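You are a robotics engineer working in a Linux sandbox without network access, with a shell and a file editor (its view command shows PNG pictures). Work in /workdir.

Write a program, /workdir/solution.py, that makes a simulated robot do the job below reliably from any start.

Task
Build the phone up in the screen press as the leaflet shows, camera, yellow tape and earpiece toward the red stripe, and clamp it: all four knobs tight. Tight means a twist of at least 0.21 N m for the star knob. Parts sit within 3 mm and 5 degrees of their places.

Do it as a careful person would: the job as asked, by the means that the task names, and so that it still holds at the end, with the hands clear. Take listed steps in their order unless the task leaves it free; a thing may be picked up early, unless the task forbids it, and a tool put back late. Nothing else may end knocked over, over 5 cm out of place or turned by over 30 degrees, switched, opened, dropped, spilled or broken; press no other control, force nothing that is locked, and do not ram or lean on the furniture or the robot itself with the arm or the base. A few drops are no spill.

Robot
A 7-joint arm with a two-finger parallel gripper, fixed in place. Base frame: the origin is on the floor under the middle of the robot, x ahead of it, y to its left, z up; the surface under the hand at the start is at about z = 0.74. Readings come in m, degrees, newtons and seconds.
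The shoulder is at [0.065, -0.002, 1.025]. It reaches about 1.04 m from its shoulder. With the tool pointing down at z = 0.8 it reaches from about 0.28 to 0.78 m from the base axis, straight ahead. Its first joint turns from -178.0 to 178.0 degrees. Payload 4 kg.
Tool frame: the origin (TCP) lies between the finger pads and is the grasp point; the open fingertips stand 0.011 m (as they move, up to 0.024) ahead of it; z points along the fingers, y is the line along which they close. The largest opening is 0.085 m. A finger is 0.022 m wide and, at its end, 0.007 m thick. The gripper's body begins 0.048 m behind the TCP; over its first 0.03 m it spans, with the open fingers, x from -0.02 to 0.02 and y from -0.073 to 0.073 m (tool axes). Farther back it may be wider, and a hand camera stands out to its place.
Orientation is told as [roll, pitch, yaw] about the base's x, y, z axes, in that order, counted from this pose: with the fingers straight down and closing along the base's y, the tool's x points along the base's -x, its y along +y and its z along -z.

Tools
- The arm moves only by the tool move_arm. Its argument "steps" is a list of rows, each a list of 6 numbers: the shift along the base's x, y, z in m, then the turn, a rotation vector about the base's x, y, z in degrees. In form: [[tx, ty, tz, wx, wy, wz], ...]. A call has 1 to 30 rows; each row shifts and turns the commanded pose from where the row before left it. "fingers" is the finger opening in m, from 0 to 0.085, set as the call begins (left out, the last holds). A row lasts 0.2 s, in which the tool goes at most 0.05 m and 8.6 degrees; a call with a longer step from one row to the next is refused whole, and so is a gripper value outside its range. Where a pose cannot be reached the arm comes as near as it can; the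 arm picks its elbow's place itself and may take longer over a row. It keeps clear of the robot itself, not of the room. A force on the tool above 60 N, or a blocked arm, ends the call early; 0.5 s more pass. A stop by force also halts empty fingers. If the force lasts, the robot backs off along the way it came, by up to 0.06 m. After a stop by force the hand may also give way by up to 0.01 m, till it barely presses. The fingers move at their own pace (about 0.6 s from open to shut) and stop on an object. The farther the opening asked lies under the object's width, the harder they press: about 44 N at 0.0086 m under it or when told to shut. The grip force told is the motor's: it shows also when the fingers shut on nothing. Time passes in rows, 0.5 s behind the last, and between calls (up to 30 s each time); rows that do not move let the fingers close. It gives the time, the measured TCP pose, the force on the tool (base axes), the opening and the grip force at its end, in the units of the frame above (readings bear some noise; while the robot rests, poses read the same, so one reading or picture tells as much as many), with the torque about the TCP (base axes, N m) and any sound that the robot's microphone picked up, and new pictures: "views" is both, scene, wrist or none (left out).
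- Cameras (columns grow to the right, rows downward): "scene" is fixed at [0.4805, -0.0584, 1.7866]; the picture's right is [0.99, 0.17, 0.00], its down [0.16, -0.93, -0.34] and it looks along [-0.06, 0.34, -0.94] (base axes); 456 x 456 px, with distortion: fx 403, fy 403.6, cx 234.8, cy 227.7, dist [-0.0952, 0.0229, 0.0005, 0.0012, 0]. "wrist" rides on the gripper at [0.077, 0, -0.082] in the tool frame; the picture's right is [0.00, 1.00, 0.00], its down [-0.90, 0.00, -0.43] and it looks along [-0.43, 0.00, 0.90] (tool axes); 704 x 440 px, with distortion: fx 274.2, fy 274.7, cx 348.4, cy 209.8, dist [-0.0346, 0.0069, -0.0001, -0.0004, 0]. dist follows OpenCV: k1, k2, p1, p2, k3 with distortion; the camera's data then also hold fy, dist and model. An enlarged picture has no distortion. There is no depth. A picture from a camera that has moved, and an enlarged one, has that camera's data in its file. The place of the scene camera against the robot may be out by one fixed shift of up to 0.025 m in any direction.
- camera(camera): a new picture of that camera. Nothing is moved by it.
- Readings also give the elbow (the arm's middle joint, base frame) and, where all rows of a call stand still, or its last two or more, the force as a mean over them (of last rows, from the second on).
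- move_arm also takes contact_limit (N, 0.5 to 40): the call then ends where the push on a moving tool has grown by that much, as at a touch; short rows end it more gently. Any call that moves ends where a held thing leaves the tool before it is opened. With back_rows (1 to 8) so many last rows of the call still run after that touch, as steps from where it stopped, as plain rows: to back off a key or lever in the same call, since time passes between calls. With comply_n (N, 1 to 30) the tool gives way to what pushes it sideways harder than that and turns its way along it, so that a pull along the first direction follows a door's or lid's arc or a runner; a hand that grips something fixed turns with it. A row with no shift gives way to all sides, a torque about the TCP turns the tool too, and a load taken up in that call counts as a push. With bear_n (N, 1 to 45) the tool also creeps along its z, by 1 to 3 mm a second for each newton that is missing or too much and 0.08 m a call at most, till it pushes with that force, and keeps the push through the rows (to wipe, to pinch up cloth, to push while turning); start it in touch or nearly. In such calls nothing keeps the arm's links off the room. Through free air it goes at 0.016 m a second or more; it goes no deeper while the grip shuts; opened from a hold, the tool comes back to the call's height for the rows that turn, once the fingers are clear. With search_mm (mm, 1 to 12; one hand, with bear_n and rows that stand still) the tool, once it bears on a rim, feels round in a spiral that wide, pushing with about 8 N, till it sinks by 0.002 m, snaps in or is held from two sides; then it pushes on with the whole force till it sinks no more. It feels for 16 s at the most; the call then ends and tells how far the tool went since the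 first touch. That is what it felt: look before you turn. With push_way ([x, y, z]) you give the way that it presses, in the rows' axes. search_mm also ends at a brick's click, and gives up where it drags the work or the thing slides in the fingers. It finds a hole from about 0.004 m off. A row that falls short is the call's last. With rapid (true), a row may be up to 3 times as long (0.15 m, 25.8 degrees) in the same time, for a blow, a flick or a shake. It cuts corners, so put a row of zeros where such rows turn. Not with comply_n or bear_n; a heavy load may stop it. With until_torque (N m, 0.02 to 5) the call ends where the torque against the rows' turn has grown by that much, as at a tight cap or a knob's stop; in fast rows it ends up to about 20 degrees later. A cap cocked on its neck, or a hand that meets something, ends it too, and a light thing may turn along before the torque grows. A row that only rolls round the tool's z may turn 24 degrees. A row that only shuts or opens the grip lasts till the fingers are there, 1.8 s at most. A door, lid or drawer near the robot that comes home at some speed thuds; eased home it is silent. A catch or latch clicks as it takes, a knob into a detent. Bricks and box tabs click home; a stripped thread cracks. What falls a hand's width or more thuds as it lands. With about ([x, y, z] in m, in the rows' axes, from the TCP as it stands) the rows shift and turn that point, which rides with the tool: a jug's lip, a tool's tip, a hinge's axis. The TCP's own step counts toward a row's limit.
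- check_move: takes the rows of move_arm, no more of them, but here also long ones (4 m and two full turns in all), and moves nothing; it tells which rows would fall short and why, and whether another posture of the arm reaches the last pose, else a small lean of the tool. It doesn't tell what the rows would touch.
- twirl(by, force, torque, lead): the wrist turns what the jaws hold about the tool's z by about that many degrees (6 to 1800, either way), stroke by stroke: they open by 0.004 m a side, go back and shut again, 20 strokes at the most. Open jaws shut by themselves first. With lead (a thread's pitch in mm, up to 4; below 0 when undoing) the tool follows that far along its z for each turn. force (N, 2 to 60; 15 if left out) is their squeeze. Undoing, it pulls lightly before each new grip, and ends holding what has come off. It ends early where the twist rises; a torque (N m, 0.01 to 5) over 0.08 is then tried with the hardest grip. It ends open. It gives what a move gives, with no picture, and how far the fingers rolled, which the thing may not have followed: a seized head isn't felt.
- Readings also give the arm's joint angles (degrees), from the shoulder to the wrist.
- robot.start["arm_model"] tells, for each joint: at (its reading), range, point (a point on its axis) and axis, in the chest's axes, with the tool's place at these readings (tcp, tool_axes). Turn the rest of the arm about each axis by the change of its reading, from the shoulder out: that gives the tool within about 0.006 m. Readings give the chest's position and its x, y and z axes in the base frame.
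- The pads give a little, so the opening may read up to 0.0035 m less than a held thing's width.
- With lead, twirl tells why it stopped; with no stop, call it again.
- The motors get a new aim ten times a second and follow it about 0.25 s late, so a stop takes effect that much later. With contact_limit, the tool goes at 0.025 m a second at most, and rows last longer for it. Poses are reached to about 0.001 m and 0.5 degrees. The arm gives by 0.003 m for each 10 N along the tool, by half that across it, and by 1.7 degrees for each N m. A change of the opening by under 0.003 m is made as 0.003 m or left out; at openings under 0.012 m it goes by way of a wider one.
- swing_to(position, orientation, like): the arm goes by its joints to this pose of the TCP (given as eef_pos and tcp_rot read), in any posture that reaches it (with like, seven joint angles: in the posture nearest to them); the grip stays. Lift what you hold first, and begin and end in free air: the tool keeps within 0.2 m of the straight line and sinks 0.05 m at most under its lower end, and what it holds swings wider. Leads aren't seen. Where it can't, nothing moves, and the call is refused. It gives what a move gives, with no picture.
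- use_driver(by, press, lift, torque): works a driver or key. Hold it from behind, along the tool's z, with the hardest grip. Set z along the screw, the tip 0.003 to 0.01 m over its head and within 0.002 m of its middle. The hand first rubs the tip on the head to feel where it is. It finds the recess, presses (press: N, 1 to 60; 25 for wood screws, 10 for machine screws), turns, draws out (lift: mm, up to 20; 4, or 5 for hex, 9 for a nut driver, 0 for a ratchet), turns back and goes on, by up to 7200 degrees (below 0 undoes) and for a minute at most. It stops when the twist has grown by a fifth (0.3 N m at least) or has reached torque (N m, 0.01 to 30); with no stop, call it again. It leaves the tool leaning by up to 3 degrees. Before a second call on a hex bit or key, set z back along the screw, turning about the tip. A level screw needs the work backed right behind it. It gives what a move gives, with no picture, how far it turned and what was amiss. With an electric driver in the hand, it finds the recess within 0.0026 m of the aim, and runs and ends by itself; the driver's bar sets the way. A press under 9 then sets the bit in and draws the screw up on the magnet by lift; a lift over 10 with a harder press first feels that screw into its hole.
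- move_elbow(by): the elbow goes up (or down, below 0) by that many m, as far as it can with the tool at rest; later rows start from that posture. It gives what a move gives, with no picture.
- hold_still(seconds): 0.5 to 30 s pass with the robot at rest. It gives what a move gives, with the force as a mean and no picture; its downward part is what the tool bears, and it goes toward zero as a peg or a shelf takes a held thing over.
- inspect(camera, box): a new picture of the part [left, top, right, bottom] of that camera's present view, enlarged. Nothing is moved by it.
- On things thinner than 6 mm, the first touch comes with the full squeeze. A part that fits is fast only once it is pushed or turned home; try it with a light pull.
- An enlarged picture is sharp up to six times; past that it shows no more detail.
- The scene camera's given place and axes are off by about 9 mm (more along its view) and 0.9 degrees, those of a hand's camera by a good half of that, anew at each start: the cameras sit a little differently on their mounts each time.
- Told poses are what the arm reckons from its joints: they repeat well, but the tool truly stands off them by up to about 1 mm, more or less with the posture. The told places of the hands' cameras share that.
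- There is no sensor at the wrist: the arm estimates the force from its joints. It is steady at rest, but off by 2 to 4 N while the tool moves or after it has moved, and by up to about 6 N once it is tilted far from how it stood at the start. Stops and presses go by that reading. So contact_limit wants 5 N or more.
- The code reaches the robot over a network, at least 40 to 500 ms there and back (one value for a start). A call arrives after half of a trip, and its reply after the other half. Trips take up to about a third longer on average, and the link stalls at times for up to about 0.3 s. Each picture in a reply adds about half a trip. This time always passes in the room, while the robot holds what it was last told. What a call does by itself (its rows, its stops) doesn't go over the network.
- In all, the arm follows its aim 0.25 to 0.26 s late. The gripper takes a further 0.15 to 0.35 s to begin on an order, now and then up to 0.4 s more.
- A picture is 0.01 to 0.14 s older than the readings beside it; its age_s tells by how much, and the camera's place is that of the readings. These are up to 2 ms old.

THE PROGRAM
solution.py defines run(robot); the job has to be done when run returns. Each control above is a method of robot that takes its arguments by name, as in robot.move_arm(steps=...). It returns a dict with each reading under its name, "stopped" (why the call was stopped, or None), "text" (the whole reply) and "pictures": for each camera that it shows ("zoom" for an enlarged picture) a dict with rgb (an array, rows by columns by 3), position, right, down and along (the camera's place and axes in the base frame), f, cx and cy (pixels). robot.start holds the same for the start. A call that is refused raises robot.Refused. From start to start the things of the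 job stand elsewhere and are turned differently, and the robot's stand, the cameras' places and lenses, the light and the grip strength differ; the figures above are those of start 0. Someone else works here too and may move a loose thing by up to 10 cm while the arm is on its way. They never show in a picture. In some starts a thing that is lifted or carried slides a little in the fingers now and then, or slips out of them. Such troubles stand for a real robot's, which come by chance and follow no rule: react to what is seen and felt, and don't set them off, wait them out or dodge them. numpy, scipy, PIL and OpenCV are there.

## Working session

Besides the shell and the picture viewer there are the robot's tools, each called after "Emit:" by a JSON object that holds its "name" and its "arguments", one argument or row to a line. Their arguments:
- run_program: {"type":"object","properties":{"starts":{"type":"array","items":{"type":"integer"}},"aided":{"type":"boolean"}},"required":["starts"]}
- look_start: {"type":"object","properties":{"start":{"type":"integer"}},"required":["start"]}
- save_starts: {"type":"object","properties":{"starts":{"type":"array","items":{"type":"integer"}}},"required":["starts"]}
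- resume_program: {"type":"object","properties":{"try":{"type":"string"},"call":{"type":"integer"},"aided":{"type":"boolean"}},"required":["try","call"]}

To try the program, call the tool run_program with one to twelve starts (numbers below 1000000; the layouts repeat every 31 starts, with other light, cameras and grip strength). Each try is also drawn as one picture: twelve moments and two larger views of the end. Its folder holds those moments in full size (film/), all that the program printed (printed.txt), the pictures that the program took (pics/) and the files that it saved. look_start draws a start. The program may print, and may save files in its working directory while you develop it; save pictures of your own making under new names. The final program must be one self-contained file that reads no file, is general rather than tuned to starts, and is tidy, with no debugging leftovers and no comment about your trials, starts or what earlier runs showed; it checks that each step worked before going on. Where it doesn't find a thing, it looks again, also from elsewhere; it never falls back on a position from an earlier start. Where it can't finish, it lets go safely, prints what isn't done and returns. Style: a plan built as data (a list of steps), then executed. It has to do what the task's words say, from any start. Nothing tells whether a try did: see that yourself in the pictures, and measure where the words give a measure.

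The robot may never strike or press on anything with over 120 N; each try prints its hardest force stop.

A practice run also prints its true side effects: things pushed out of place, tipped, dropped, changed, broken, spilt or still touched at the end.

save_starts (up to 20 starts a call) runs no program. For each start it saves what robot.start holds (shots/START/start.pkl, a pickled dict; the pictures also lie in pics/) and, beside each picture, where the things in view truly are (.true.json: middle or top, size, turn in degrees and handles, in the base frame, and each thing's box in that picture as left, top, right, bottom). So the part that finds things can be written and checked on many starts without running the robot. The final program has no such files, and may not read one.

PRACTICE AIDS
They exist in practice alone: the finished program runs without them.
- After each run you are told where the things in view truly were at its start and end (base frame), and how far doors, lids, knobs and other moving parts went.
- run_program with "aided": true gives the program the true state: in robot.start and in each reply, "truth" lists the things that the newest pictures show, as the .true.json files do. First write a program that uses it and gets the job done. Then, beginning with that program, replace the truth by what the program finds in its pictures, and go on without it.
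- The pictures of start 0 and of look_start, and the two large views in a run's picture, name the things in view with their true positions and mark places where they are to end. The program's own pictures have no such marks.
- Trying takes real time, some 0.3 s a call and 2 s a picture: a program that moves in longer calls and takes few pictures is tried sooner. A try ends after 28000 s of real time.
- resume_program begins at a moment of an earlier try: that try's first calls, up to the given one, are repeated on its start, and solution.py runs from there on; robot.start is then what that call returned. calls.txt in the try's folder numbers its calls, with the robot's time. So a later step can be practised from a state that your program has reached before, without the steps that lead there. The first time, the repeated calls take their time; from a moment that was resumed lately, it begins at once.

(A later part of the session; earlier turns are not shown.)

```bash
cd /workdir && cat src/60_bench.py src/65_move.py
```

```text
# ---------------------------------------------------------------- what is known of the bench

FLAT_PARTS = {HOUSING: 1, BOARD: 1, BATTERY: 1, SCREEN: 1, PAD: 1, BAR: 2}
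PHONE_PARTS, SMALL_PARTS = (HOUSING, BOARD, BATTERY, SCREEN, PAD), (STOP, KNOB, SPACER)
BLOBS = {STOP: (6, 110, 1400), KNOB: (10, 190, 1900), SPACER: (3, 130, 1100)}
ROUGH = {STOP: cylinder(0, 0, 15, -12, 12), KNOB: cylinder(0, 0, 17, -12, 14), SPACER: cylinder(0, 0, 12, -12, 6)}


@dataclass(eq=False)
class Thing:
    """A part. Until it is `measured`, a small part's pose tells no more than its place.

    The part with the least `doubt` is taken first. `tries` counts the attempts since it was last lifted,
    and `wound` the degrees by which a knob has been turned onto its stud.
    """
    shape: Shape
    T: np.ndarray
    measured: bool = False
    doubt: float = 0.0
    tries: int = 0
    wound: float = 0.0

    @property
    def rough(self):
        return self.shape in ROUGH and not self.measured

    @property
    def middle(self):
        return self.T[:3, 3] if self.rough else apply(self.T, self.shape.middle)

    @property
    def solids(self):
        return [ROUGH[self.shape]] if self.rough else self.shape.solids


class Bench:
    """The table, the fixtures on it, the loose parts and those that are built in.

    `duds` are places that only seemed to hold a part, and `spots` bare places to set one down on.
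    `failed_grips` and `set_downs` are remembered so that a new try goes another way.
    """

    def __init__(self, shoulder):
        self.shoulder, self.level, self.outline = shoulder, TABLE_LEVEL, None
        self.fixtures, self.loose, self.built = {}, [], []
        self.duds, self.spots, self.failed_grips, self.set_downs = [], [], [], []

    @property
    def press(self):
        return self.fixtures[PRESS]

    def guide(self, step):
        return next((thing for thing in self.built if thing.shape is step.guide), Thing(PRESS, self.press))

    def vacant(self, step):
        """The seats of a step that have no part yet."""
        return [T for T in (self.guide(step).T @ place for place in step.seats)
                if not any(thing.shape is step.shape and gap(thing.T[:3, 3], T[:3, 3]) < 0.02 for thing in self.built)]

    def inland(self, points):
        """How far points lie inside the table's edge."""
        return reduce(np.minimum, (-a * points[..., 0] - b * points[..., 1] - c for a, b, c in self.outline))

    def bodies(self, but=None):
        fixed = [(solid, T) for shape, T in self.fixtures.items() for solid in shape.solids]
        return fixed + [(solid, thing.T) for thing in self.built + self.loose
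                        if thing is not but and not thing.rough for solid in thing.solids]

    def firm(self, but=None):
        """The obstacles that must not be touched."""
        result = [Box(pose(p=(0, 0, self.level - 1)), np.array([3, 3, 1.0]))]
        for shape, T in self.fixtures.items():
            if shape is LEAFLET:
                result += boxes([block(-216, 216, 0, 345, -40, 3)], T @ LEAFLET_LEAN)
                result += boxes([block(-216, 216, 160, 260, 0, 150), block(-216, 216, 10, 260, 0, 6)], T)
            else:
                result += boxes(shape.solids, T)
        for thing in self.built + [thing for thing in self.loose if thing.shape in FLAT_PARTS]:
            if thing is not but:
                result += boxes(thing.solids, thing.T)
        return result

    def movable(self, but=None):
        return [box for thing in self.loose if thing is not but and thing.shape in SMALL_PARTS
                for box in boxes(thing.solids, thing.T)]

    def ground(self, point):
        """The height of what a thing at this place lies on."""
        heights = [self.level]
        supports = [(shape, T) for shape, T in self.fixtures.items() if shape is not LEAFLET]
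        supports += [(thing.shape, thing.T) for thing in self.built if thing.shape in FLAT_PARTS]
        for shape, T in supports:
            for box in boxes(shape.solids, T) if gap(T[:3, 3], point) < shape.radius else ():
                if box.half[:2].min() > 8 * MM and (np.abs(apply(inv(box.T), point))[:2] < box.half[:2]).all():
                    heights.append(box.T[2, 3] + box.half[2])
        return max(heights)

    def chart(self, views, middle, half, cell=2 * MM, height=14 * MM, screens=()):
        """A chart of a place, and which of its cells are free table top."""
        leaflet = placed(LEAFLET, self.fixtures[LEAFLET]) if LEAFLET in self.fixtures else []
        chart = Chart(views, np.r_[middle[:2], self.level + height], half, cell, leaflet + list(screens))
        near = np.linalg.norm((chart.points - self.shoulder)[..., :2], axis=-1) < REACH
        if self.outline is None:
            _, labels, stats, _ = cv2.connectedComponentsWithStats(np.uint8(chart.shares['table'] > 0.6))
            table = (labels > 0) & (stats[labels, 4] * cell ** 2 > 0.02)
            if not table.any():
                raise Trouble('the table is not in sight')
            edge = table & (cv2.erode(np.uint8(table), None, borderValue=0) == 0)
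            self.outline = ConvexHull(chart.points[edge][:, :2]).equations
        return chart, near & chart.seen & (self.inland(chart.points) > -12 * MM)

    def find_fixtures(self, views):
        chart, free = self.chart(views, self.shoulder, REACH + 0.1, 2.5 * MM)
        for shape in (LEAFLET, PRESS, TRAY, RACK):
            T, score = chart.find(shape.pattern, free)
            if score > 0.6 and not (shape is PRESS and PRESS in self.fixtures):
                T[2, 3] = self.level + (PRESS_HEIGHT * MM if shape is PRESS else 0)
                if shape is not PRESS:
                    T = fit(shape, T, views, (10, 5, 2), belief(T, (8, 8, 0.1), (0.01, 0.01, 3)), self.bodies()).T
                self.fixtures[shape] = T
                taken = (T @ flat(0, 0.5), 215, 500) if shape is LEAFLET else (T, 95, 66)
                free &= ~chart.inside(*taken)

    def find_flat(self, shape, chart, free, but=None):
        """The likeliest place of a flat part in a chart, or None."""
        for thing in self.built + self.loose:
            if thing.shape in FLAT_PARTS and thing is not but:
                free = free & ~chart.inside(thing.T, *(thing.shape.points.max(0)[:2] / MM))
        T, score = chart.find(shape.pattern, free & (self.inland(chart.points) > 0.02))
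        T[2, 3] = self.level + REST_HEIGHT * MM
        return Thing(shape, T) if score > 0.6 else None

    def missing(self, shape):
        """How many parts of a shape are not accounted for."""
        return FLAT_PARTS.get(shape, 4) - sum(thing.shape is shape for thing in self.built + self.loose)

    def add_blobs(self, shape, chart, paint, ground, bare):
        """List the blobs of paint with the size of a small part and ground around them, as far as parts are missing."""
        core, least, most = BLOBS[shape]
        mask = cv2.morphologyEx(np.uint8(paint > 0.5), cv2.MORPH_OPEN, disc(core * MM / chart.cell))
        count, labels = cv2.connectedComponents(mask)
        found = []
        for blob in (labels == k for k in range(1, count)):
            middle, area = chart.points[blob].mean(0), blob.sum() * (chart.cell / MM) ** 2
            away = np.linalg.norm(chart.points - middle, axis=-1) / MM
            ring = (away > 21) & (away < 27) & bare
            quality = (paint[blob].mean() * ground[ring].sum() / max(ring.sum(), 1)
                       * min(self.inland(middle) / 0.03 + 0.7, 1)
                       * 0.75 ** sum(kind is shape and gap(place, middle) < 0.02 for kind, place in self.duds))
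            listed = any(gap(thing.middle, middle) < 17 * MM for thing in self.loose
                         if thing.shape is shape or (thing.shape, shape) == (KNOB, SPACER))
            if least < area < most and away[blob].max() < 35 and quality > 0.35 and not listed:
                found.append((quality, middle))
        for quality, middle in sorted(found, key=lambda blob: -blob[0])[:max(self.missing(shape), 0)]:
            in_the_way = self.ground(middle) > self.level + REST_HEIGHT * MM
            self.loose.append(Thing(shape, flat(*middle[:2], self.ground(middle) + 12 * MM), doubt=1 - quality - in_the_way))

    def find_small(self, chart, free):
        """Add the small parts that lie on the table, the tray or the rack."""
        bare = ~chart.inside(self.press, 99, 70) & ~chart.inside(self.press, 118, 15)
        for thing in self.built + self.loose:
            if thing.shape in FLAT_PARTS:
                bare &= ~chart.inside(thing.T, *(thing.shape.points.max(0)[:2] / MM + 4))
        for shape in SMALL_PARTS:
            paint = chart.shares[SMALL_PAINTS[shape][0]] * (free & bare)
            self.add_blobs(shape, chart, paint, chart.shares['ground'] + chart.shares['blue'], bare)

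    def find_strays(self, shape, views):
        """Add the small parts of a shape that have fallen on the press or on the parts that wait on the tray."""
        alike = [thing for thing in self.built + self.loose
                 if thing.shape is shape or (thing in self.loose and thing.shape in (HOUSING, BOARD, BATTERY, KNOB))]
        screens = [(solid, thing.T) for thing in alike for solid in thing.solids]
        for place in (self.fixtures[fixture] for fixture in (PRESS, TRAY) if fixture in self.fixtures):
            if self.missing(shape) > 0:
                chart, free = self.chart(views, place[:3, 3], 0.17, height=0.032, screens=screens)
                paint = chart.shares['dim' if shape is KNOB else SMALL_PAINTS[shape][0]] * free
                self.add_blobs(shape, chart, paint, 0.6 * (1 - paint), free)

    def refresh(self, views, middle, half=0.14):
        """Bring the list of the small parts about a place up to date."""
        for thing in [thing for thing in self.loose if thing.shape in SMALL_PARTS and gap(thing.middle, middle) < half]:
            spot, _ = self.chart(views, thing.middle, 9 * MM, height=thing.middle[2] - self.level)
            if spot.seen.all() and sum(spot.shares[paint] for paint in SMALL_PAINTS[thing.shape]).mean() < 0.25:
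                self.loose.remove(thing)
        self.find_small(*self.chart(views, middle, half))

    def find_parts(self, views):
        """List anew all parts that are not built in, and the bare spots to set one down on."""
        chart, free = self.chart(views, self.shoulder, REACH)
        self.loose = []
        for shape in FLAT_PARTS:
            home = self.fixtures.get(RACK if shape is BAR else TRAY)
            areas = [free] if home is None else [free & chart.inside(home, 150, 150), free]
            for _ in range(self.missing(shape)):
                thing = next(filter(None, (self.find_flat(shape, chart, area) for area in areas)), None)
                self.loose += [thing] if thing else []
        self.find_small(chart, free)
        for shape in {TRAY, RACK} & set(self.fixtures):
            for ledge in boxes(shape.solids[1:], self.fixtures[shape]):
                free &= ~chart.inside(ledge.T, *ledge.half[:2] / MM + 5)
        room = np.maximum(*(cv2.distanceTransform(cv2.medianBlur(np.uint8(free & (chart.shares[paint] > 0.5)), 5),
                                                  cv2.DIST_L2, 5) for paint in ('table', 'wood')))
        self.spots = [(point, space) for point, space in zip(chart.points[::10, ::10].reshape(-1, 3),
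                                                             room[::10, ::10].ravel() * chart.cell) if space > 0.03]

    def awkwardness(self, point, space):
        """How bad a place is for a part to lie on, given the free space around it."""
        leaflet = apply(inv(self.fixtures[LEAFLET]), point)[:2] if LEAFLET in self.fixtures else np.ones(2)
        beside = np.linalg.norm(np.maximum(np.abs(leaflet - [0, 0.13]) - [0.21, 0.13], 0))
        return (abs(gap(point, self.shoulder) - 0.53) * 2 + max(0.08 - space, 0) * 10 + max(0.2 - beside, 0) * 2
                + max(0.12 - self.inland(point), 0) * 3)

    def way_out(self, thing):
        """The short shift that takes a part to a better place, with nothing in its way."""
        body = apply(thing.T, part_skin(thing.shape))
        body = body[body[:, 2] > body[:, 2].min() + 2 * MM]
        tall = [box for box in self.firm(thing) + self.movable(thing) if box.T[2, 3] + box.half[2] > body[:, 2].min()]
        now = clearance(body, tall)

        def cost(way):
            jammed = now - min(clearance(body + share * way, tall) for share in (0.15, 0.4, 0.7))
            return self.awkwardness(thing.middle + way, clearance(body + way, tall, 0.08)) + 200 * max(jammed, 0)

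        return min(circle(0, 0, 28, 0, 24), key=cost)

    def bare_spots(self, thing):
        """A few places to set a part down on, with room for the hand on all sides, the best first."""
        def cost(spot):
            point, space = spot
            space = min([space] + [gap(point, other.middle) - other.shape.radius
                                   for other in self.loose if other is not thing])
            return self.awkwardness(point, space) + 0.3 * gap(point, self.press[:3, 3]) + 0.2 * gap(point, thing.middle)

        chosen = []
        for point, _ in sorted(self.spots, key=cost):
            if len(chosen) < 4 and all(gap(point, other) > 0.05 for other in chosen):
                chosen.append(np.r_[point[:2], self.ground(point)])
        return chosen


# ---------------------------------------------------------------- getting about and looking

OPEN = 0.085


class Scout:
    """Takes the hand about the bench without touching anything, and measures with its camera."""

    def __init__(self, robot):
        self.arm = Arm(robot)
        self.bench = Bench(self.arm.chain.shoulder)
        self.held = None

    def outward(self, point):
        return unit((point - self.bench.shoulder) * [1, 1, 0])

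    def hull(self):
        """Points on the hand and on what it holds, in the tool's frame."""
        points = [hand_skin(self.arm.opening)]
        if self.held:
            points.append(apply(self.held.T, part_skin(self.held.shape)))
        return np.vstack(points)

    def aloft(self, azimuth, out=0.52):
        """A pose high over the bench, with the wrist in the middle of its range."""
        return pose(turn(Z, azimuth - 90) @ DOWN,
                    self.bench.shoulder * [1, 1, 0] + turn(Z, azimuth) @ [out, 0, self.bench.level + 0.3])

    def travel(self, goal):
        """Swing to a pose, by the lowest route that is clear and passes over any part that is not listed."""
        arm, chain = self.arm, self.arm.chain
        points, obstacles = self.hull(), self.bench.firm() + self.bench.movable()

        def room(T):
            at = apply(T, points)
            return np.array([clearance(at, obstacles), at[:, 2].min() - self.bench.level])

        ends = [(T, room(T) - 3 * MM) for T in (arm.T, goal)]

        def clear(a, b, widening):
            for T in map(chain.forward, chain.way(a, b, 2.5)):
                needs = [near + widening * apart(T, end)[0] for end, near in ends]
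                if (room(T) < np.min(needs + [[14 * MM, 45 * MM]], 0)).any():
                    return False
            return True

        def raised(T, by):
            options = (shifted(T, by * (Z - back * self.outward(T[:3, 3]))) for back in (0, 0.5, 1, 2))
            return next((T for T in options if chain.posture(T) is not None), T)

        routes, turned = [[]], pose(goal[:3, :3], arm.T[:3, 3])
        for by in (0.03, 0.06, 0.1, 0.15):
            start, middle, end = (raised(T, by) for T in (arm.T, turned, goal))
            routes += [[end], [start], [start, end], [middle], [middle, end], [start, middle, end]]
        hubs = [self.aloft(heading(self.outward(T[:3, 3])), 0.45) for T in (arm.T, goal)]
        routes += [hubs, [raised(arm.T, 0.08)] + hubs + [raised(goal, 0.08)]]
        for widening, route in product((np.array([0.3, 0.5]), np.array([0.03, 0.2])), routes):
            postures = [chain.posture(T) for T in route + [goal]]
            if all(q is not None for q in postures) and all(
                    clear(a, b, widening) for a, b in zip([arm.joints] + postures, postures)):
                for T, joints in zip(route + [goal], postures):
                    if not arm.swing(T, joints):
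                        raise Trouble('the arm was stopped on its way')
                return
        raise Blocked('no clear way for the arm')

    def spread(self):
        """Open the hand wide, so that the fingers hide little."""
        if self.arm.opening < OPEN - 5 * MM:
            self.arm.fingers(OPEN)

    def look_at(self, target, distances, earlier=(), leans=(0, 20, 35)):
        """Go where the empty hand sees the target, from another side than the earlier views did."""
        arm, out = self.arm, self.outward(target)
        options = []
        for distance, lean, yaw in product(distances, leans, range(-180, 180, 20)):
            T = arm.looking(target, distance, turn(np.cross(out, Z), lean) @ turn(Z, heading(out) + yaw) @ DOWN)
            joints = arm.chain.posture(T, 2)
            if joints is not None:
                eye = (T @ arm.camera)[:3, 3]
                spread = min([angle(eye - target, view.eye - target) for view in earlier] + [48])
                cost = (np.abs(joints - arm.joints).max() / 25 + abs(lean) / 4 + (distance - distances[0]) * 100
                        + max(angle(eye - target, Z) - 35, 0) / 2 - spread / 2)
                options.append((cost, len(options), T, eye))
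        points, obstacles = np.vstack([hand_skin(0.02), hand_skin(OPEN)]), self.bench.firm() + self.bench.movable()
        tall = placed(LEAFLET, self.bench.fixtures[LEAFLET]) if LEAFLET in self.bench.fixtures else []
        for _, _, T, eye in sorted(options):
            hidden = any(solid.hides(apply(inv(at), eye), apply(inv(at), [target])).any() for solid, at in tall)
            if not hidden and clearance(apply(T, points), obstacles) > 15 * MM:
                self.travel(T)
                return self.spread()
        raise Blocked('no place to look from')

    def sweep(self, out=0.52):
        """Pictures from above, to both sides for as far as the table goes."""
        first, views = 18 * round(heading(self.outward(self.arm.T[:3, 3])) / 18), []
        for step in (18, -18):
            for azimuth in np.arange(first + min(step, 0), np.sign(step) * 91, step):
                self.travel(self.aloft(azimuth, out))
                self.spread()
                views.append(self.arm.picture())
                ahead = apply(flat(*self.bench.shoulder[:2], self.bench.level, azimuth - 8 + step / 2),
                              [(r, y, 0) for r in np.arange(0.4, 0.8, 0.02) for y in (-0.02, 0, 0.02)])
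                seen = views[-1].sample(paints(views[-1])[..., 0], views[-1].project(ahead)[None])
                if seen.mean() < 0.03 and abs(azimuth - first) > 20:
                    break
        return views

    def calibrate(self):
        """Find the camera's true place on the hand, and the press's, from pictures of the press."""
        arm, bench = self.arm, self.bench
        views, found = [], []
        for leans in ((0, 10, 20),) * 4 + ((25, 30, 15),) * 2 + ((-20, -10, 15),):
            self.look_at(bench.press[:3, 3], (0.26, 0.3), views, leans)
            views.append(arm.zoom(apply(bench.press, PRESS.points), 0.02))
            starts = (shifted(bench.press, depth * MM * views[-1].T[:3, 2]) for depth in (-14, -7, 0, 7, 14))
            result = best_of(locate(PRESS, T, views[-1:], 24, belief(T, (15, 15, 8), (1, 1, 3))) for T in starts)
            if result.score > 0.75:
                found.append(match(PRESS, result.T, views[-1], 0.6 * MM))
        if len(found) < 4:
            raise Trouble('the press is not seen well enough')

        def errors(d):
            for view in views:
                view.T = view.told @ nudged(arm.mount, d[:6])
            press = nudged(bench.press, d[6:])
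            level = press[2, :2] / np.radians(0.01)
            return np.r_[np.concatenate([m.errors(press) * m.weights for m in found]) / (0.3 * MM), level,
                         d[:3] / (5 * MM), d[3:6] / np.radians(0.6)]

        d = least_squares(errors, np.zeros(12), loss='soft_l1', x_scale=MM).x
        arm.mount, bench.fixtures[PRESS] = nudged(arm.mount, d[:6]), levelled(nudged(bench.press, d[6:]))
        bench.level = bench.press[2, 3] - PRESS_HEIGHT * MM

    def survey(self):
        """Find the fixtures and the parts."""
        arm, bench, views = self.arm, self.bench, []
        for out in (0.52, 0.62, 0.42):
            views += self.sweep(out)
            bench.outline, bench.fixtures = None, {}
            bench.find_fixtures(views)
            if PRESS in bench.fixtures:
                break
        else:
            raise Trouble('the press is not in sight')
        self.calibrate()
        arm.reconcile()
        for view in views:
            view.T = view.told @ arm.mount
        bench.fixtures = {PRESS: bench.press}
        bench.find_fixtures(views)
        bench.find_parts(views)
```

```bash
cd /workdir && cat src/70_find.py src/75_choose.py
```

```text
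class Finder(Scout):
    """Finds a part and measures how it lies."""

    def close_up(self, thing, border=0.006):
        if thing.shape in SMALL_PARTS:
            return self.arm.zoom(thing.middle + rect(-22, 22, -22, 22, 0), 0)
        return self.arm.zoom(apply(thing.T, thing.shape.points), border)

    def find(self, shape):
        """A loose part of this shape, measured."""
        bench, sweeps = self.bench, [0.52, 0.64, 0.42]
        while True:
            things = [thing for thing in bench.loose if thing.shape is shape]
            if things:
                thing = min(things, key=lambda each: each.doubt + 0.3 * each.tries + gap(each.middle, self.arm.T[:3, 3]) / 4)
                if self.examine(thing):
                    return thing
            elif sweeps:
                views = self.sweep(sweeps.pop(0))
                bench.find_parts(views)
                if shape in SMALL_PARTS:
                    bench.find_strays(shape, views)
            else:
                raise Hopeless('the part is nowhere in sight')

    def examine(self, thing):
        """Measure a part, or else strike it off the list; tells whether it is there."""
        try:
            if self.examine_small(thing) if thing.shape in SMALL_PARTS else self.examine_flat(thing):
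                return True
        except Blocked as trouble:
            print(f'looking for a part: {trouble}')
        if thing in self.bench.loose:
            self.bench.loose.remove(thing)
            self.bench.duds.append((thing.shape, thing.middle))
        return False

    def examine_small(self, thing):
        """Measure a small part and its close neighbours; tells whether it is there."""
        bench, views = self.bench, {thing: []}
        for count in range(1, 5):
            self.look_at(thing.middle, (0.17, 0.21), views[thing])
            if count == 1:
                bench.refresh([self.arm.picture()], thing.middle)
                if thing not in bench.loose:
                    return False
                views.update({other: [] for other in bench.loose if other.rough and gap(other.middle, thing.middle) < 0.05})
            for each in views:
                views[each].append(self.close_up(each))
            if count > 1 and self.identify(thing, views[thing], 0.06 if count < 4 else 0):
                for other in list(views)[1:]:
                    self.identify(other, views[other], 0.03)
                return True
        return False

    def identify(self, thing, views, lead):
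        """Set a small part's pose from its pictures, if they leave no doubt of it."""
        bench, shape = self.bench, thing.shape
        result, ahead = recognise(shape, views, thing.middle, bench.ground, bench.bodies(thing))
        if result.score < 0.6 or ahead < lead:
            return False
        T, rest = result.T, rest_of(shape, result.T)[0]
        if apart(T, rest)[1] < 5:
            foot = lowest(shape, rest)
            rest = shifted(rest, Z * np.clip(bench.ground(foot) - foot[2], -1.5 * MM, 1.5 * MM))
            T = fit(shape, rest, views, (1, 0.5), belief(rest, (2, 2, 0.03), (0.05, 0.05, 5)), bench.bodies(thing), 0.5).T
        thing.T, thing.measured = canonical(shape, T), True
        return True

    def examine_flat(self, thing):
        """Look for a flat part where its colours show and where it was last; tells whether it is there."""
        bench, places = self.bench, [(thing.T, 0.04)]
        self.look_at(thing.middle, (0.22, 0.26))
        found = bench.find_flat(thing.shape, *bench.chart([self.arm.picture()], thing.middle, 0.19), thing)
        if found:
            places.insert(thing.measured, (found.T, 0.02))
        for number, (place, border) in enumerate(places):
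            thing.T, views = place, []
            for count in range(1, 5):
                if number or count > 1:
                    self.look_at(thing.middle, (0.19, 0.23), views)
                views.append(self.close_up(thing, border))
                T = self.place_flat(thing, views, 0.7 if count < 3 else 0.55) if count > 1 else None
                if T is not None:
                    thing.T, thing.measured = self.laid(thing.shape, T, views, bench.bodies(thing)), True
                    return True
        return False

    def place_flat(self, thing, views, needed):
        """A flat part's pose in its pictures, or None. It lies level as a rule, but may have fallen askew."""
        bench, shape, others = self.bench, thing.shape, self.bench.bodies(thing)
        twins = [other.middle for other in bench.built + bench.loose if other.shape is shape and other is not thing]

        def guess(height, yaw):
            return flat(*thing.T[:2, 3], bench.level + height * MM, heading(thing.T[:3, 0]) + yaw)

        def worth(result):
            return result.trust * all(np.linalg.norm(apply(result.T, shape.middle) - twin) > 8 * MM for twin in twins)

        starts = [guess(height, yaw) for height in (REST_HEIGHT, WOOD_HEIGHT, 0) for yaw in (0, 180)]
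        fits = [locate(shape, T, views, 8, belief(T, (6, 6, 3), (3, 3, 6)), others, (-3, 0, 3))
                for T in starts + [thing.T] * thing.measured]
        levels = [(bench.ground(thing.middle + way) - bench.level) / MM for way in circle(0, 0, 40, 0, 8)]
        for end in (0, 180):
            if max(map(worth, fits)) < 0.72:
                askew = product(np.arange(min(levels), max(levels) + 25, 8), range(end - 24, end + 25, 3))
                fits += hunt(shape, [guess(height, yaw) for height, yaw in askew], views, 30, others)
        best = max(fits, key=worth)
        return best.T if worth(best) > needed else None

    def laid(self, shape, T, views, others):
        """A flat part's pose, made level and set on its support where it is close to that."""
        level = min((self.bench.level + height * MM for height in (REST_HEIGHT, WOOD_HEIGHT, 0)),
                    key=lambda z: abs(z - T[2, 3]))
        if angle(T[:3, 2], Z) > 2 or abs(level - T[2, 3]) > 1.5 * MM:
            return T
        T = flat(*T[:2, 3], level, heading(T[:3, 0]))
        return fit(shape, T, views, (1, 0.5), belief(T, (2, 2, 0.03), (0.02, 0.02, 3)), others, 0.5).T


# ---------------------------------------------------------------- choosing a grip

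APPROACH, STEEPEST = 0.035, 53
WIDE_PLAY, NARROW_PLAY, CLOSE_PLAY = 12 * MM, 6 * MM, 4 * MM


@dataclass
class Move:
    """How a part is picked up, and where it goes: by way of a `gate` to its seat, or down again to be gripped anew."""
    grip: np.ndarray
    width: float
    play: float
    goal: np.ndarray
    gate: np.ndarray = None

    @property
    def final(self):
        return self.gate is not None


def shallow(shape, grip, width):
    """Whether a grip catches so little of a flat part that the fingertips have to bear on what is beside it."""
    return shape in FLAT_PARTS and shape.points[:, 2].max() - apply(grip, fingertip(width) * Z)[2] < 4.5 * MM


def squeeze(shape, width):
    """How far under a part's width the fingers are sent. A stop held by two corners pops out of a hard grip."""
    return 3.2 * MM if shape is STOP and width > 25 * MM else 9 * MM


def headroom(T, openings, obstacles):
    """How far a tool pose must be raised for the hand to be clear of the obstacles."""
    points = apply(T, np.vstack([hand_skin(opening) for opening in openings]))
    return next((by for by in np.arange(0, 20, 0.5) * MM if clearance(points + by * Z, obstacles, MM) > 0.7 * MM), np.inf)


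class Chooser:
    """Chooses the move that takes a measured part nearest to its seat."""

    def __init__(self, chain, bench, thing, step):
        self.chain, self.bench, self.thing, self.step = chain, bench, thing, step
        self.firm, self.movable = bench.firm(thing), bench.movable(thing)
        self.spots = bench.bare_spots(thing)

    def reached(self, T, way):
        return all(self.chain.posture(shifted(T, share * way), 1) is not None for share in (0, 1))

    @staticmethod
    def swept(T, width, play, way):
        opened = apply(T, hand_skin(width + play))
        return np.vstack([apply(T, hand_skin(width))] + [opened + share * way for share in (0, 0.25, 0.5, 1)])

    def picking(self, grip, width):
        """What it costs to pick the part up by a grip, and how far to open; None if it cannot be done."""
        T = self.thing.T @ grip
        way, options = -APPROACH * T[:3, 2], []
        failed = sum(4 for other in self.bench.failed_grips if np.less(apart(T, other), (0.012, 20)).all())
        if self.reached(T, way):
            for cost, play in enumerate([CLOSE_PLAY] if shallow(self.thing.shape, grip, width) else [WIDE_PLAY, NARROW_PLAY]):
                points = self.swept(T, width, play, way)
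                if clearance(points, self.firm, 2 * MM) > 0.9 * MM:
                    crowded = 2 - clearance(points, self.movable, 2 * MM) / MM
                    options.append((cost / 2 + failed + crowded, play))
                    if crowded < 0.01:
                        break
        return min(options, default=None)

    def gate(self, goal, grip):
        """Where the part waits on its way to a seat, or None. The phone's parts stay low and pass between the studs."""
        shape, press = self.thing.shape, self.bench.press
        if shape not in PHONE_PARTS:
            return shifted(goal, (self.step.entry + 18) * MM * Z)
        near = np.sign(apply(inv(press), self.thing.middle)[0]) * (0.05 + shape.points[:, 0].max())
        for gate in (pose(goal[:3, :3], apply(press, [x, 0, 0.033])) for x in (near, -near)):
            joints = self.chain.posture(gate @ grip, 1)
            if joints is not None and np.abs(joints - self.chain.posture(goal @ grip)).max() < 60:
                return gate

    def seating(self, grip, width):
        """A seat for the part, turned so that the hand can set it in by this grip, and its gate; or None."""
        goals = [place @ flat(0, 0, 0, yaw) for place in self.bench.vacant(self.step) for yaw in self.step.yaws]
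        goals = [goal for goal in goals if self.reached(goal @ grip, 0.05 * Z)]
        for goal in sorted(goals, key=lambda goal: np.abs(self.chain.posture(goal @ grip)[4:7:2]).sum()):
            T, gate = goal @ grip, self.gate(goal, grip)
            if self.thing.shape in FLAT_PARTS:
                free = headroom(T, (width, width + NARROW_PLAY), self.firm) < min(self.step.entry + 9, 15) * MM
            else:
                free = clearance(self.swept(T, width, NARROW_PLAY, 0.03 * Z), self.firm + self.movable, 2 * MM) > 1.2 * MM
            if free and gate is not None:
                return goal, gate

    def resting(self, grip, width, up, height):
        """A pose over a bare spot, with this direction up, that the hand can let the part go in, or None.

        The part lies crosswise to the arm there, since the hand leans best to its sides.
        """
        shape, R = self.thing.shape, aligning(up, Z)
        across = heading(R @ (Z if abs(up[2]) < 0.93 else grip[:3, 2]))
        for spot, side in product(self.spots, (90, -90, 65, -65)):
            turned = turn(Z, heading(spot - self.bench.shoulder) + side - across) @ R
            goal = pose(turned, np.r_[(spot - turned @ shape.middle)[:2], spot[2] + height])
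            way = -APPROACH * (goal @ grip)[:3, 2]
            if self.reached(goal @ grip, way) and clearance(
                    self.swept(goal @ grip, width, NARROW_PLAY, way), self.firm + self.movable, 2 * MM) > 0.9 * MM:
                return goal, None

    def candidates(self, grips):
        """Rows of a cost, a grip's index, the part's direction that is to be up and its height when let go."""
        shape, T = self.thing.shape, self.thing.T
        floor = min(self.bench.ground(self.thing.middle + 0.015 * way) for way in (X, -X, Y, -Y))
        usable = np.flatnonzero((grips.leans(T[2, :3]) < STEEPEST)
                                & (grips.lowest(T[2, :3], NARROW_PLAY) > floor - T[2, 3] + 0.9 * MM))
        grips = grips[usable]
        base = grips.weakness + (grips.leans(T[2, :3]) / 30) ** 2
        final = grips.leans(Z) < self.step.lean
        if shape is KNOB:
            final &= np.linalg.norm(grips.poses[:, :2, 3], axis=1) < 0.5 * MM
        rows = [np.c_[base + (grips.leans(Z) / 15) ** 2, usable, np.zeros((len(usable), 4))][final]]
        now = rest_of(shape, T)[1] if shape in RESTS else 0
        for up, count, tumble, margin in set_downs(shape) if shape in RESTS else ():
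            touching = -(shape.points @ up).min()
            height = np.maximum(touching, 1.5 * MM - grips.lowest(up, NARROW_PLAY))
            fall = (height - touching) / MM
            risk = (tumble / 25) ** 2 + fall / 3 + np.maximum(12 + 2 * fall - margin, 0)
            idle = (count >= now > 0) * (1 + len(self.bench.set_downs))
            cost = base + (grips.leans(up) / 30) ** 2 + risk + 8 * (1 + count + idle)
            for axis, before in self.bench.set_downs:
                cost = cost + 4 * (np.abs(grips.poses[:, :3, 1] @ axis) > 0.9) * (angle(up, before) < 15)
            good = (grips.leans(up) < STEEPEST) & (fall < 6)
            rows.append(np.c_[cost, usable, np.tile(up, (len(usable), 1)), height][good])
        rows = np.vstack(rows)
        return rows[rows[:, 0].argsort()]

    def choose(self):
        """The best move, or None if the part cannot be gripped where it lies."""
        grips, picks, misses = grips_of(self.thing.shape), {}, Counter()
        least, best = np.inf, None
        for cost, k, *up, height in self.candidates(grips):
            k, final = int(k), not any(up)
            if cost >= least or (best and len(picks) > 2500):
                break
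            if k not in picks:
                picks[k] = self.picking(grips.poses[k], grips.widths[k])
            if picks[k] and cost + picks[k][0] < least and misses[k] < 6:
                grip, width = grips.poses[k], grips.widths[k]
                end = self.seating(grip, width) if final else self.resting(grip, width, np.array(up), height)
                misses[k] += not end
                if end:
                    least, best = cost + picks[k][0], Move(grip, width, picks[k][1], *end)
        return best
```

```bash
cd /workdir && cat src/80_work.py src/90_run.py
```

```text
# ---------------------------------------------------------------- picking up and setting in

YIELD, FREE_TWIST = 0.3 * MM, 0.08


@dataclass
class Held:
    """A part in the fingers: its pose in the tool's frame, and the tool's pose where it was picked up."""
    thing: Thing
    T: np.ndarray
    width: float
    source: np.ndarray

    @property
    def shape(self):
        return self.thing.shape


class Handler(Finder):
    """Picks parts up and puts them down."""

    def pick(self, thing, move):
        """Grip a measured part and lift it."""
        arm, bench, shape = self.arm, self.bench, thing.shape
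        arm.fingers(move.width + move.play)
        self.travel(thing.T @ move.grip @ pose(p=-APPROACH * Z))
        prior = belief(thing.T, (2, 2, 0.03), (0.03, 0.03, 0.03 if shape is SPACER else 2))
        result = locate(shape, thing.T, [self.close_up(thing)], 4, prior, bench.bodies(thing))
        if result.score < 0.4 or apart(result.T, thing.T)[0] > 3 * MM:
            thing.measured = False
            raise Trouble('the part is not where it was')
        thing.T = result.T
        T = thing.T @ move.grip
        arm.line(T @ pose(p=-10 * MM * Z), 0.01, contact_limit=10)
        arm.line(T, 2 * MM, contact_limit=8)
        if apart(arm.T, T)[0] > 2 * MM:
            arm.line(T @ pose(p=-APPROACH * Z))
            raise Trouble('the fingers met something on their way to the part')
        if shallow(shape, move.grip, move.width):
            arm.shift(-3.5 * MM * Z, 0.5 * MM, contact_limit=5)
        arm.fingers(move.width - squeeze(shape, move.width))
        off = difference(inv(arm.T) @ thing.T, inv(move.grip)) * [1, 0, 1, 0, 1, 0]
        self.held = Held(thing, nudged(inv(move.grip), off), move.width, arm.T)
        bench.loose.remove(thing)
        self.regard(True)
        if not arm.shift(0.012 * Z, 0.004, contact_limit=20):
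            raise Trouble('the part is stuck')
        arm.shift(0.018 * Z, 0.01)
        thing.tries = 0

    def regard(self, fresh=False):
        """Measure how the part sits in the fingers.

        One picture shows well where a part is across the line of sight, but poorly how far off
        it is. So its height is taken as it was, unless it has slid, and then it has slid downward.
        """
        arm, held = self.arm, self.held
        if abs(arm.opening - held.width + 1.5 * MM) > 3.5 * MM or arm.reading['gripper_force'] < 3:
            raise Slip('the part is not in the fingers')
        arm.rest()
        shape, large = SQUASHED_PAD if held.shape is PAD else held.shape, held.shape in FLAT_PARTS
        views, others = [arm.zoom(apply(arm.T @ held.T, shape.points), 0.012)], self.bench.bodies()
        T, across = arm.T @ held.T, arm.T[:3, 1]
        ahead = unit(np.cross(across, Z))
        axes = np.column_stack([ahead, across, np.cross(ahead, across)])

        def near(start, spread, prior):
            prior, yaws = (spinning(prior), SPINS[KNOB] - 30) if shape is KNOB else (prior, (0,))
            return locate(shape, start, views, spread, prior, others, yaws, axes.T[:2])

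        result = near(T, 4, belief(T, (3, 1, 0.03), (0.15, 0.1, 1) if large else (0.3, 0.7, 0.7), axes))
        moved = not fresh and abs((result.T - T)[:3, 3] @ ahead) > 1 * MM
        if moved or result.score < 0.6:
            prior = belief(T, (2 if large else 0.3, 1, 5), (1, 15, 2), axes)
            starts = [nudged(T, np.r_[axes[:, 2] * sunk * MM, across * np.radians(tip)])
                      for sunk, tip in list(product((0, -4, -8, 4), (0, -7, 7))) + [(0, 22), (0, -22), (0, 40), (0, -40)]]
            slid = best_of(near(start, 6, prior) for start in starts)
            if slid.score > result.score + (-0.1 if moved else 0.15):
                result = slid
        if result.score > 0.42:
            held.T = inv(arm.T) @ result.T
        if result.score <= 0.42 or angle(held.T[:3, 2], (inv(held.source) @ held.thing.T)[:3, 2]) > 25:
            raise Trouble('the part does not sit in the fingers as it should')
        return result

    def let_go(self, way=None):
        arm, held = self.arm, self.held
        held.thing.T, self.held = arm.T @ held.T, None
        arm.fingers(max(held.width + NARROW_PLAY, arm.opening))
        arm.shift(-APPROACH * arm.T[:3, 2] if way is None else way, 0.008)

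    def lay_down(self, T):
        """Lower the hand to a pose, or till the part touches, and leave the part there to be measured anew."""
        arm, thing = self.arm, self.held.thing
        arm.line(shifted(T, 9 * MM * Z), 0.005, contact_limit=10)
        arm.line(T, 1 * MM, contact_limit=5)
        self.let_go()
        if thing.shape in SMALL_PARTS:
            thing.T, thing.measured, thing.doubt = pose(p=thing.middle), False, -1.0
        self.bench.loose.append(thing)

    def set_down(self, goal):
        """Put the held part on a bare spot."""
        self.travel(shifted(goal @ inv(self.held.T), 0.02 * Z))
        self.regard()
        self.lay_down(goal @ inv(self.held.T))

    def put_back(self):
        """Return the held part to where it was picked up."""
        arm, source = self.arm, self.held.source
        arm.shift(Z * max(self.bench.level + 0.115 - arm.T[2, 3], 0), 0.01)
        self.travel(shifted(source, 0.03 * Z))
        self.lay_down(source)

    def drag(self, thing, way, spin=0.0):
        """Press on a part with the shut fingers and draw it along."""
        arm, obstacles = self.arm, self.bench.firm(thing)
        top = np.r_[thing.middle[:2], apply(thing.T, thing.shape.points)[:, 2].max()]
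        if thing.shape in FLAT_PARTS:
            top = apply(thing.T, thing.shape.middle * [1, 1, 2])
        out, options = self.outward(top), []
        for lean, yaw, ahead in product((0, 15, -15, 30), range(0, 360, 30), (0, 6 * MM)):
            R = turn(np.cross(out, Z), lean) @ turn(Z, yaw + heading(self.bench.press[:3, 0])) @ DOWN
            T = pose(R, top + ahead * unit(way) - R[:, 2] * fingertip(0) + Z * 8 * MM * abs(np.sin(np.radians(lean))))
            stops = [shifted(T, by) for by in (0.05 * Z, 0 * Z, way / 2, way)]
            postures = [arm.chain.posture(stop, 1) for stop in stops]
            if all(joints is not None for joints in postures):
                room = clearance(np.vstack([apply(stop, hand_skin(0)) for stop in stops]), obstacles, 4 * MM)
                cost = (ahead / 6 - room) / MM + abs(lean) / 15 + np.abs(postures[0] - arm.joints).max() / 200
                options += [(cost, len(options), T)] * bool(room > 0)
        if not options:
            raise Trouble('the hand has no room at the part')
        T = min(options)[2]
        arm.fingers(0)
        self.travel(shifted(T, 0.05 * Z))
        arm.line(shifted(T, 4 * MM * Z), 0.01, contact_limit=8)
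        arm.line(shifted(T, -6 * MM * Z), 1 * MM, contact_limit=5)
        end = nudged(arm.aim, np.r_[way, 0, 0, np.radians(spin)])
        arm.rows(rows_between(arm.aim, end, np.linalg.norm(way) / 14, 1) + [REST] * 2, bear_n=6)
        arm.shift(0.05 * Z, 0.008)

    def dislodge(self, thing):
        """Draw a part that cannot be gripped to a better place."""
        way = self.bench.way_out(thing)
        self.drag(thing, way)
        self.bench.loose.remove(thing)
        thing.T = shifted(thing.T, way)
        self.look_after(thing)

    def look_after(self, thing):
        """Look where a part has got to that has left the fingers."""
        bench, place = self.bench, apply(thing.T, thing.shape.middle)
        if thing.shape in FLAT_PARTS:
            thing.T, thing.measured, thing.doubt = flat(*place[:2], bench.ground(place), heading(thing.T[:3, 0])), False, -1.0
            bench.loose.append(thing)
        else:
            self.look_at(np.r_[place[:2], bench.level], (0.28, 0.24))
            views = [self.arm.picture()]
            bench.refresh(views, place, 0.22)
            bench.find_strays(thing.shape, views)


# ---------------------------------------------------------------- setting parts in

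class Worker(Handler):
    """Does the steps of the plan."""

    def sight(self, guide):
        """The pose of the press or of a part built in, as the camera sees it from here."""
        view = self.arm.zoom(apply(guide.T, guide.shape.points))
        others = [(solid, thing.T) for thing in self.bench.built if thing is not guide for solid in thing.solids]
        others += placed(self.held.shape, self.arm.T @ self.held.T) if self.held else []
        result = fit(guide.shape, guide.T, [view], (2.5, 1.5, 0.8, 0.5),
                     belief(guide.T, (1, 1, 0.2), (0.05, 0.05, 0.3)), others)
        return result.T if result.score > 0.5 else guide.T

    def bring(self, move):
        """Carry the held part over its seat."""
        self.travel(move.gate @ inv(self.held.T))
        if self.held.shape in PHONE_PARTS:
            self.regard()
            self.arm.line(shifted(move.goal, Z * (move.gate - move.goal)[2, 3]) @ inv(self.held.T), 0.015)

    def line_up(self, step, goal):
        """Hold the part right over its seat; tells the tool's pose at the seat and how high it must stay over that."""
        arm, bench, held, guide = self.arm, self.bench, self.held, self.bench.guide(step)
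        for count in range(6):
            self.regard()
            goal = step.nearest(goal, arm.T @ held.T)
            T = self.sight(guide) @ inv(guide.T) @ goal @ inv(held.T)
            drop = step.thread * MM
            if held.shape in FLAT_PARTS:
                drop = headroom(T, (arm.opening, held.width + NARROW_PLAY), bench.firm())
            if drop == np.inf:
                raise Trouble('the hand has no room at the seat')
            over = shifted(T, max((step.entry + 3.5) * MM, drop) * Z)
            if count and arm.misses(over) < (0.4 + 0.1 * count) * step.margin * MM and abs((over - arm.T)[2, 3]) < 1.5 * MM:
                break
            arm.settle(over, 0.35 * step.margin * MM)
        return T, drop

    def lower(self, level, push):
        """Sink to a level in short steps, giving way to a sloping rim; tells how far over it the hand was held up."""
        arm, give = self.arm, push * YIELD
        while True:
            lag = arm.T[:3, 3] - arm.aim[:3, 3]
            left = arm.aim[2, 3] - level + give
            if lag[2] > max(give, 2 * MM):
                arm.rest()
                lag = arm.T[:3, 3] - arm.aim[:3, 3]
            if lag[2] > max(give, 2 * MM) or left < 1 * MM:
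                return arm.T[2, 3] - level
            aside = lag * [1, 1, 0] * (lag[2] > 1.2 * MM)
            if not arm.shift(aside - min(left, 2.5 * MM) * Z, 1.3 * MM):
                return arm.T[2, 3] - level

    def set_in(self, step, goal):
        """Lower the held part into its seat and let it go."""
        arm, held = self.arm, self.held
        for _ in range(4):
            T, drop = self.line_up(step, goal)
            level, allowed = T[2, 3] + drop, max(0.4 * (step.entry * MM - drop), 2.5 * MM)
            push = step.push if drop <= step.thread * MM else 0
            if self.lower(level, push) > allowed and held.shape not in PHONE_PARTS:
                arm.rows([REST] * 3, bear_n=10, search_mm=3)
                self.lower(level, push)
            self.regard()
            if (arm.T @ held.T - goal)[2, 3] - drop < allowed:
                break
            arm.shift(Z * (T[2, 3] + (step.entry + 8) * MM - arm.aim[2, 3]), 0.004)
        else:
            raise Trouble('the part does not go into its seat')
        if step.thread:
            held.thing.wound = self.twirl(step.thread / 2 / LEAD * 360, FREE_TWIST)[1]
        self.let_go(0.04 * Z)

    def twirl(self, degrees, torque):
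        """Screw a knob down; tells whether the twist rose to the torque, and how far the fingers rolled."""
        arm, rolled = self.arm, 0.0
        for _ in range(4):
            reading = arm.note(arm.robot.twirl(by=float(min(degrees - rolled, 1800)), force=15, torque=torque, lead=LEAD))
            arm.aim = arm.T
            rolled += abs(reading.get('fingers rolled', degrees))
            if reading['stopped'] or rolled > degrees - 100:
                break
        return 'twist' in str(reading['stopped']), rolled

    def measure(self, thing, step, goal, views):
        """The fit of a part that was let go over its seat. A flat part may ride on a rim."""
        shape = thing.shape
        starts = [goal] if shape is not KNOB else [shifted(goal, lift * MM * Z) for lift in (1, 4, 7)]
        for way in np.r_[goal[:3, :2].T, -goal[:3, :2].T] if shape in PHONE_PARTS else ():
            slope = step.entry * MM / np.ptp(apply(goal, shape.points) @ way)
            starts.append(nudged(goal, np.r_[way * 2 * MM + Z * step.entry * MM / 2, np.cross(way, Z) * slope]))
        prior = belief(goal, (3, 3, 3), (5, 5, 60 if shape is KNOB else 3))
        others, yaws = self.bench.bodies(thing), SPINS[KNOB] if shape is KNOB else (0,)
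        return max((locate(shape, T, views, 2.5, prior, others, yaws) for T in starts), key=lambda result: result.trust)

    def inspect(self, thing, step, goal):
        """Look at a part from a few sides; tells whether it sits in its seat, or None if it is not seen there."""
        bench, shape, views = self.bench, thing.shape, []
        for count in range(1, 5):
            if count > 1:
                self.look_at(apply(goal, shape.middle), (0.19, 0.23), views)
            press = self.sight(Thing(PRESS, bench.press))
            views.append(self.arm.zoom(apply(goal, shape.points), 0.012))
            views[-1].T = bench.press @ inv(press) @ views[-1].T
            if count > 1:
                result = self.measure(thing, step, goal, views)
                if result.trust > 0.5 and step.holds(goal, result.T):
                    thing.T = shifted(step.nearest(goal, result.T), (result.T - goal)[:3, 3] * [1, 1, shape is KNOB])
                    return True
                if result.trust > 0.5 and count > 2:
                    thing.T = result.T
                    return False

    def check(self, thing, step, goal):
        """See to it that a part sits in its seat, and list it as built in."""
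        bench, thing.T = self.bench, goal
        bench.built.append(thing)
        seated = self.inspect(thing, step, goal)
        for _ in range(4):
            if seated is False and step.thread and gap(thing.T[:3, 3], goal[:3, 3]) < 3 * MM:
                self.turn_knob(thing, 720, FREE_TWIST)
                seated = self.inspect(thing, step, goal)
        if seated:
            return bench.set_downs.clear()
        bench.built.remove(thing)
        if seated is None:
            self.look_after(thing)
        else:
            bench.loose.append(thing)
        raise Trouble('the part does not sit in its seat')

    def coax(self, thing, step, goal):
        """Draw a flat part that rides on a rim into its seat."""
        if not step.holds(goal, thing.T):
            d = difference(goal, thing.T)
            self.drag(thing, (d[:3] + unit(d[:3] * [1, 1, 0]) * 1.5 * MM) * [1, 1, 0], np.degrees(d[5]))
        self.bench.loose.remove(thing)
        self.check(thing, step, goal)

    def carry(self, thing, step, move):
        """Make a move, and see where the part ends."""
        self.bench.failed_grips.append(thing.T @ move.grip)
        try:
            self.pick(thing, move)
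            if move.final:
                self.bring(move)
                self.set_in(step, move.goal)
            else:
                self.bench.set_downs.append((move.grip[:3, 1], move.goal[2, :3]))
                self.set_down(step.nearest(move.goal, move.goal @ move.grip @ self.held.T))
        except Slip:
            if self.held:
                self.let_go(0.05 * Z)
            if not move.final or gap(thing.T[:3, 3], move.goal[:3, 3]) > 0.015:
                self.look_after(thing)
                raise
        self.bench.failed_grips.pop()
        if move.final:
            self.check(thing, step, move.goal)

    def advance(self, step):
        """Take one part of a step to its seat, or to where it can be gripped better."""
        thing = self.find(step.shape)
        thing.tries += 1
        if thing.tries > 12:
            raise Hopeless('the part cannot be got hold of')
        goal = step.nearest(self.bench.vacant(step)[0], thing.T)
        slides = thing.shape is not PAD and thing.tries < 6 and np.less(apart(thing.T, goal), (0.045, 20)).all()
        if thing.shape in PHONE_PARTS and (slides or step.holds(goal, thing.T)):
            return self.coax(thing, step, goal)
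        move = Chooser(self.arm.chain, self.bench, thing, step).choose()
        return self.carry(thing, step, move) if move else self.dislodge(thing)

    def free_hand(self):
        if self.held:
            thing = self.held.thing
            try:
                self.put_back()
            except Slip:
                self.let_go(0.05 * Z)
                self.look_after(thing)

    def fit_parts(self, step):
        for _ in range(8 + 8 * len(step.seats)):
            try:
                self.free_hand()
                self.advance(step)
            except Hopeless:
                raise
            except Trouble as trouble:
                print(f'{step.name}: {trouble}; trying again')
            if not self.bench.vacant(step):
                return
        raise Trouble('too many tries')

    def turn_knob(self, knob, degrees, torque):
        """Turn a knob that sits on its stud; tells whether it held against the torque."""
        arm = self.arm
        T = pose(turn(Z, heading(self.outward(knob.middle)) - 90) @ DOWN, apply(knob.T, [0, 0, 5 * MM + fingertip(0.0285)]))
        arm.fingers(0.042)
        self.travel(shifted(T, 0.03 * Z))
        arm.line(T, 0.005, contact_limit=10)
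        if apart(arm.T, T)[0] > 3 * MM:
            arm.shift(0.03 * Z)
            raise Trouble('the fingers met something on their way to the knob')
        held, rolled = self.twirl(degrees, torque)
        left = knob.T[2, 3] - (self.bench.press @ KNOBS.seats[0])[2, 3]
        knob.T, knob.wound = shifted(knob.T, -Z * min(rolled / 360 * LEAD * MM, left)), knob.wound + rolled
        arm.shift(0.03 * Z, 0.01)
        return held and rolled < 35

    def free_turn(self, knob, goal, step):
        """How far a knob can be run down freely. The count of its turns is trusted if the pictures bear it out."""
        seen, counted = (knob.T - goal)[2, 3] / MM, step.knobs.thread - knob.wound / 360 * LEAD
        left = counted if -0.9 < counted - seen < 0.6 else seen - 0.6
        return max(left - step.gap, 0) / LEAD * 360

    def clamp(self, step):
        bench = self.bench
        seats = [bench.press @ step.knobs.seats[k] for k in (0, 2, 1, 3)]
        knobs = [min(bench.built, key=lambda thing: (thing.shape is not KNOB, apart(thing.T, T)[0])) for T in seats]
        for torque in step.torques:
            turns = [step.turn + self.free_turn(knob, T, step) for knob, T in zip(knobs, seats)]
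            try:
                if all([self.turn_knob(knob, degrees, torque) for knob, degrees in zip(knobs, turns)]):
                    break
            except Trouble as trouble:
                print(f'{step.name}: {trouble}; trying again')
        else:
            raise Trouble('the knobs do not get tight')
        if not all(self.inspect(knob, replace(step.knobs, thread=0), T) for knob, T in zip(knobs, seats)):
            raise Trouble('a knob is tight, but not seen to bear on its spacer')

    def do(self, step):
        {Surveying: self.take_stock, Fitting: self.fit_parts, Clamping: self.clamp}[type(step)](step)

    def take_stock(self, step):
        for left in range(step.tries - 1, -1, -1):
            try:
                return self.survey()
            except Trouble as trouble:
                if not left:
                    raise
                print(f'{step.name}: {trouble}; trying again')

    def retire(self):
        """Put down what is held and take the hand clear."""
        try:
            self.free_hand()
            self.travel(self.aloft(heading(self.outward(self.arm.T[:3, 3])), 0.45))
        except Trouble as trouble:
            print(f'going clear: {trouble}')
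            if self.held:
                self.lay_down(shifted(self.arm.T, Z * (self.bench.level + 0.03 - self.arm.T[2, 3])))
            self.arm.shift(0.08 * Z, 0.01, contact_limit=10)


def run(robot):
    worker, steps = Worker(robot), list(PLAN)
    try:
        while steps:
            worker.do(steps[0])
            print('done:', steps.pop(0).name)
    except (Trouble, robot.Refused) as trouble:
        print(f'stopped: {trouble}')
        print('not done:', ', '.join(step.name for step in steps))
    worker.retire()
```

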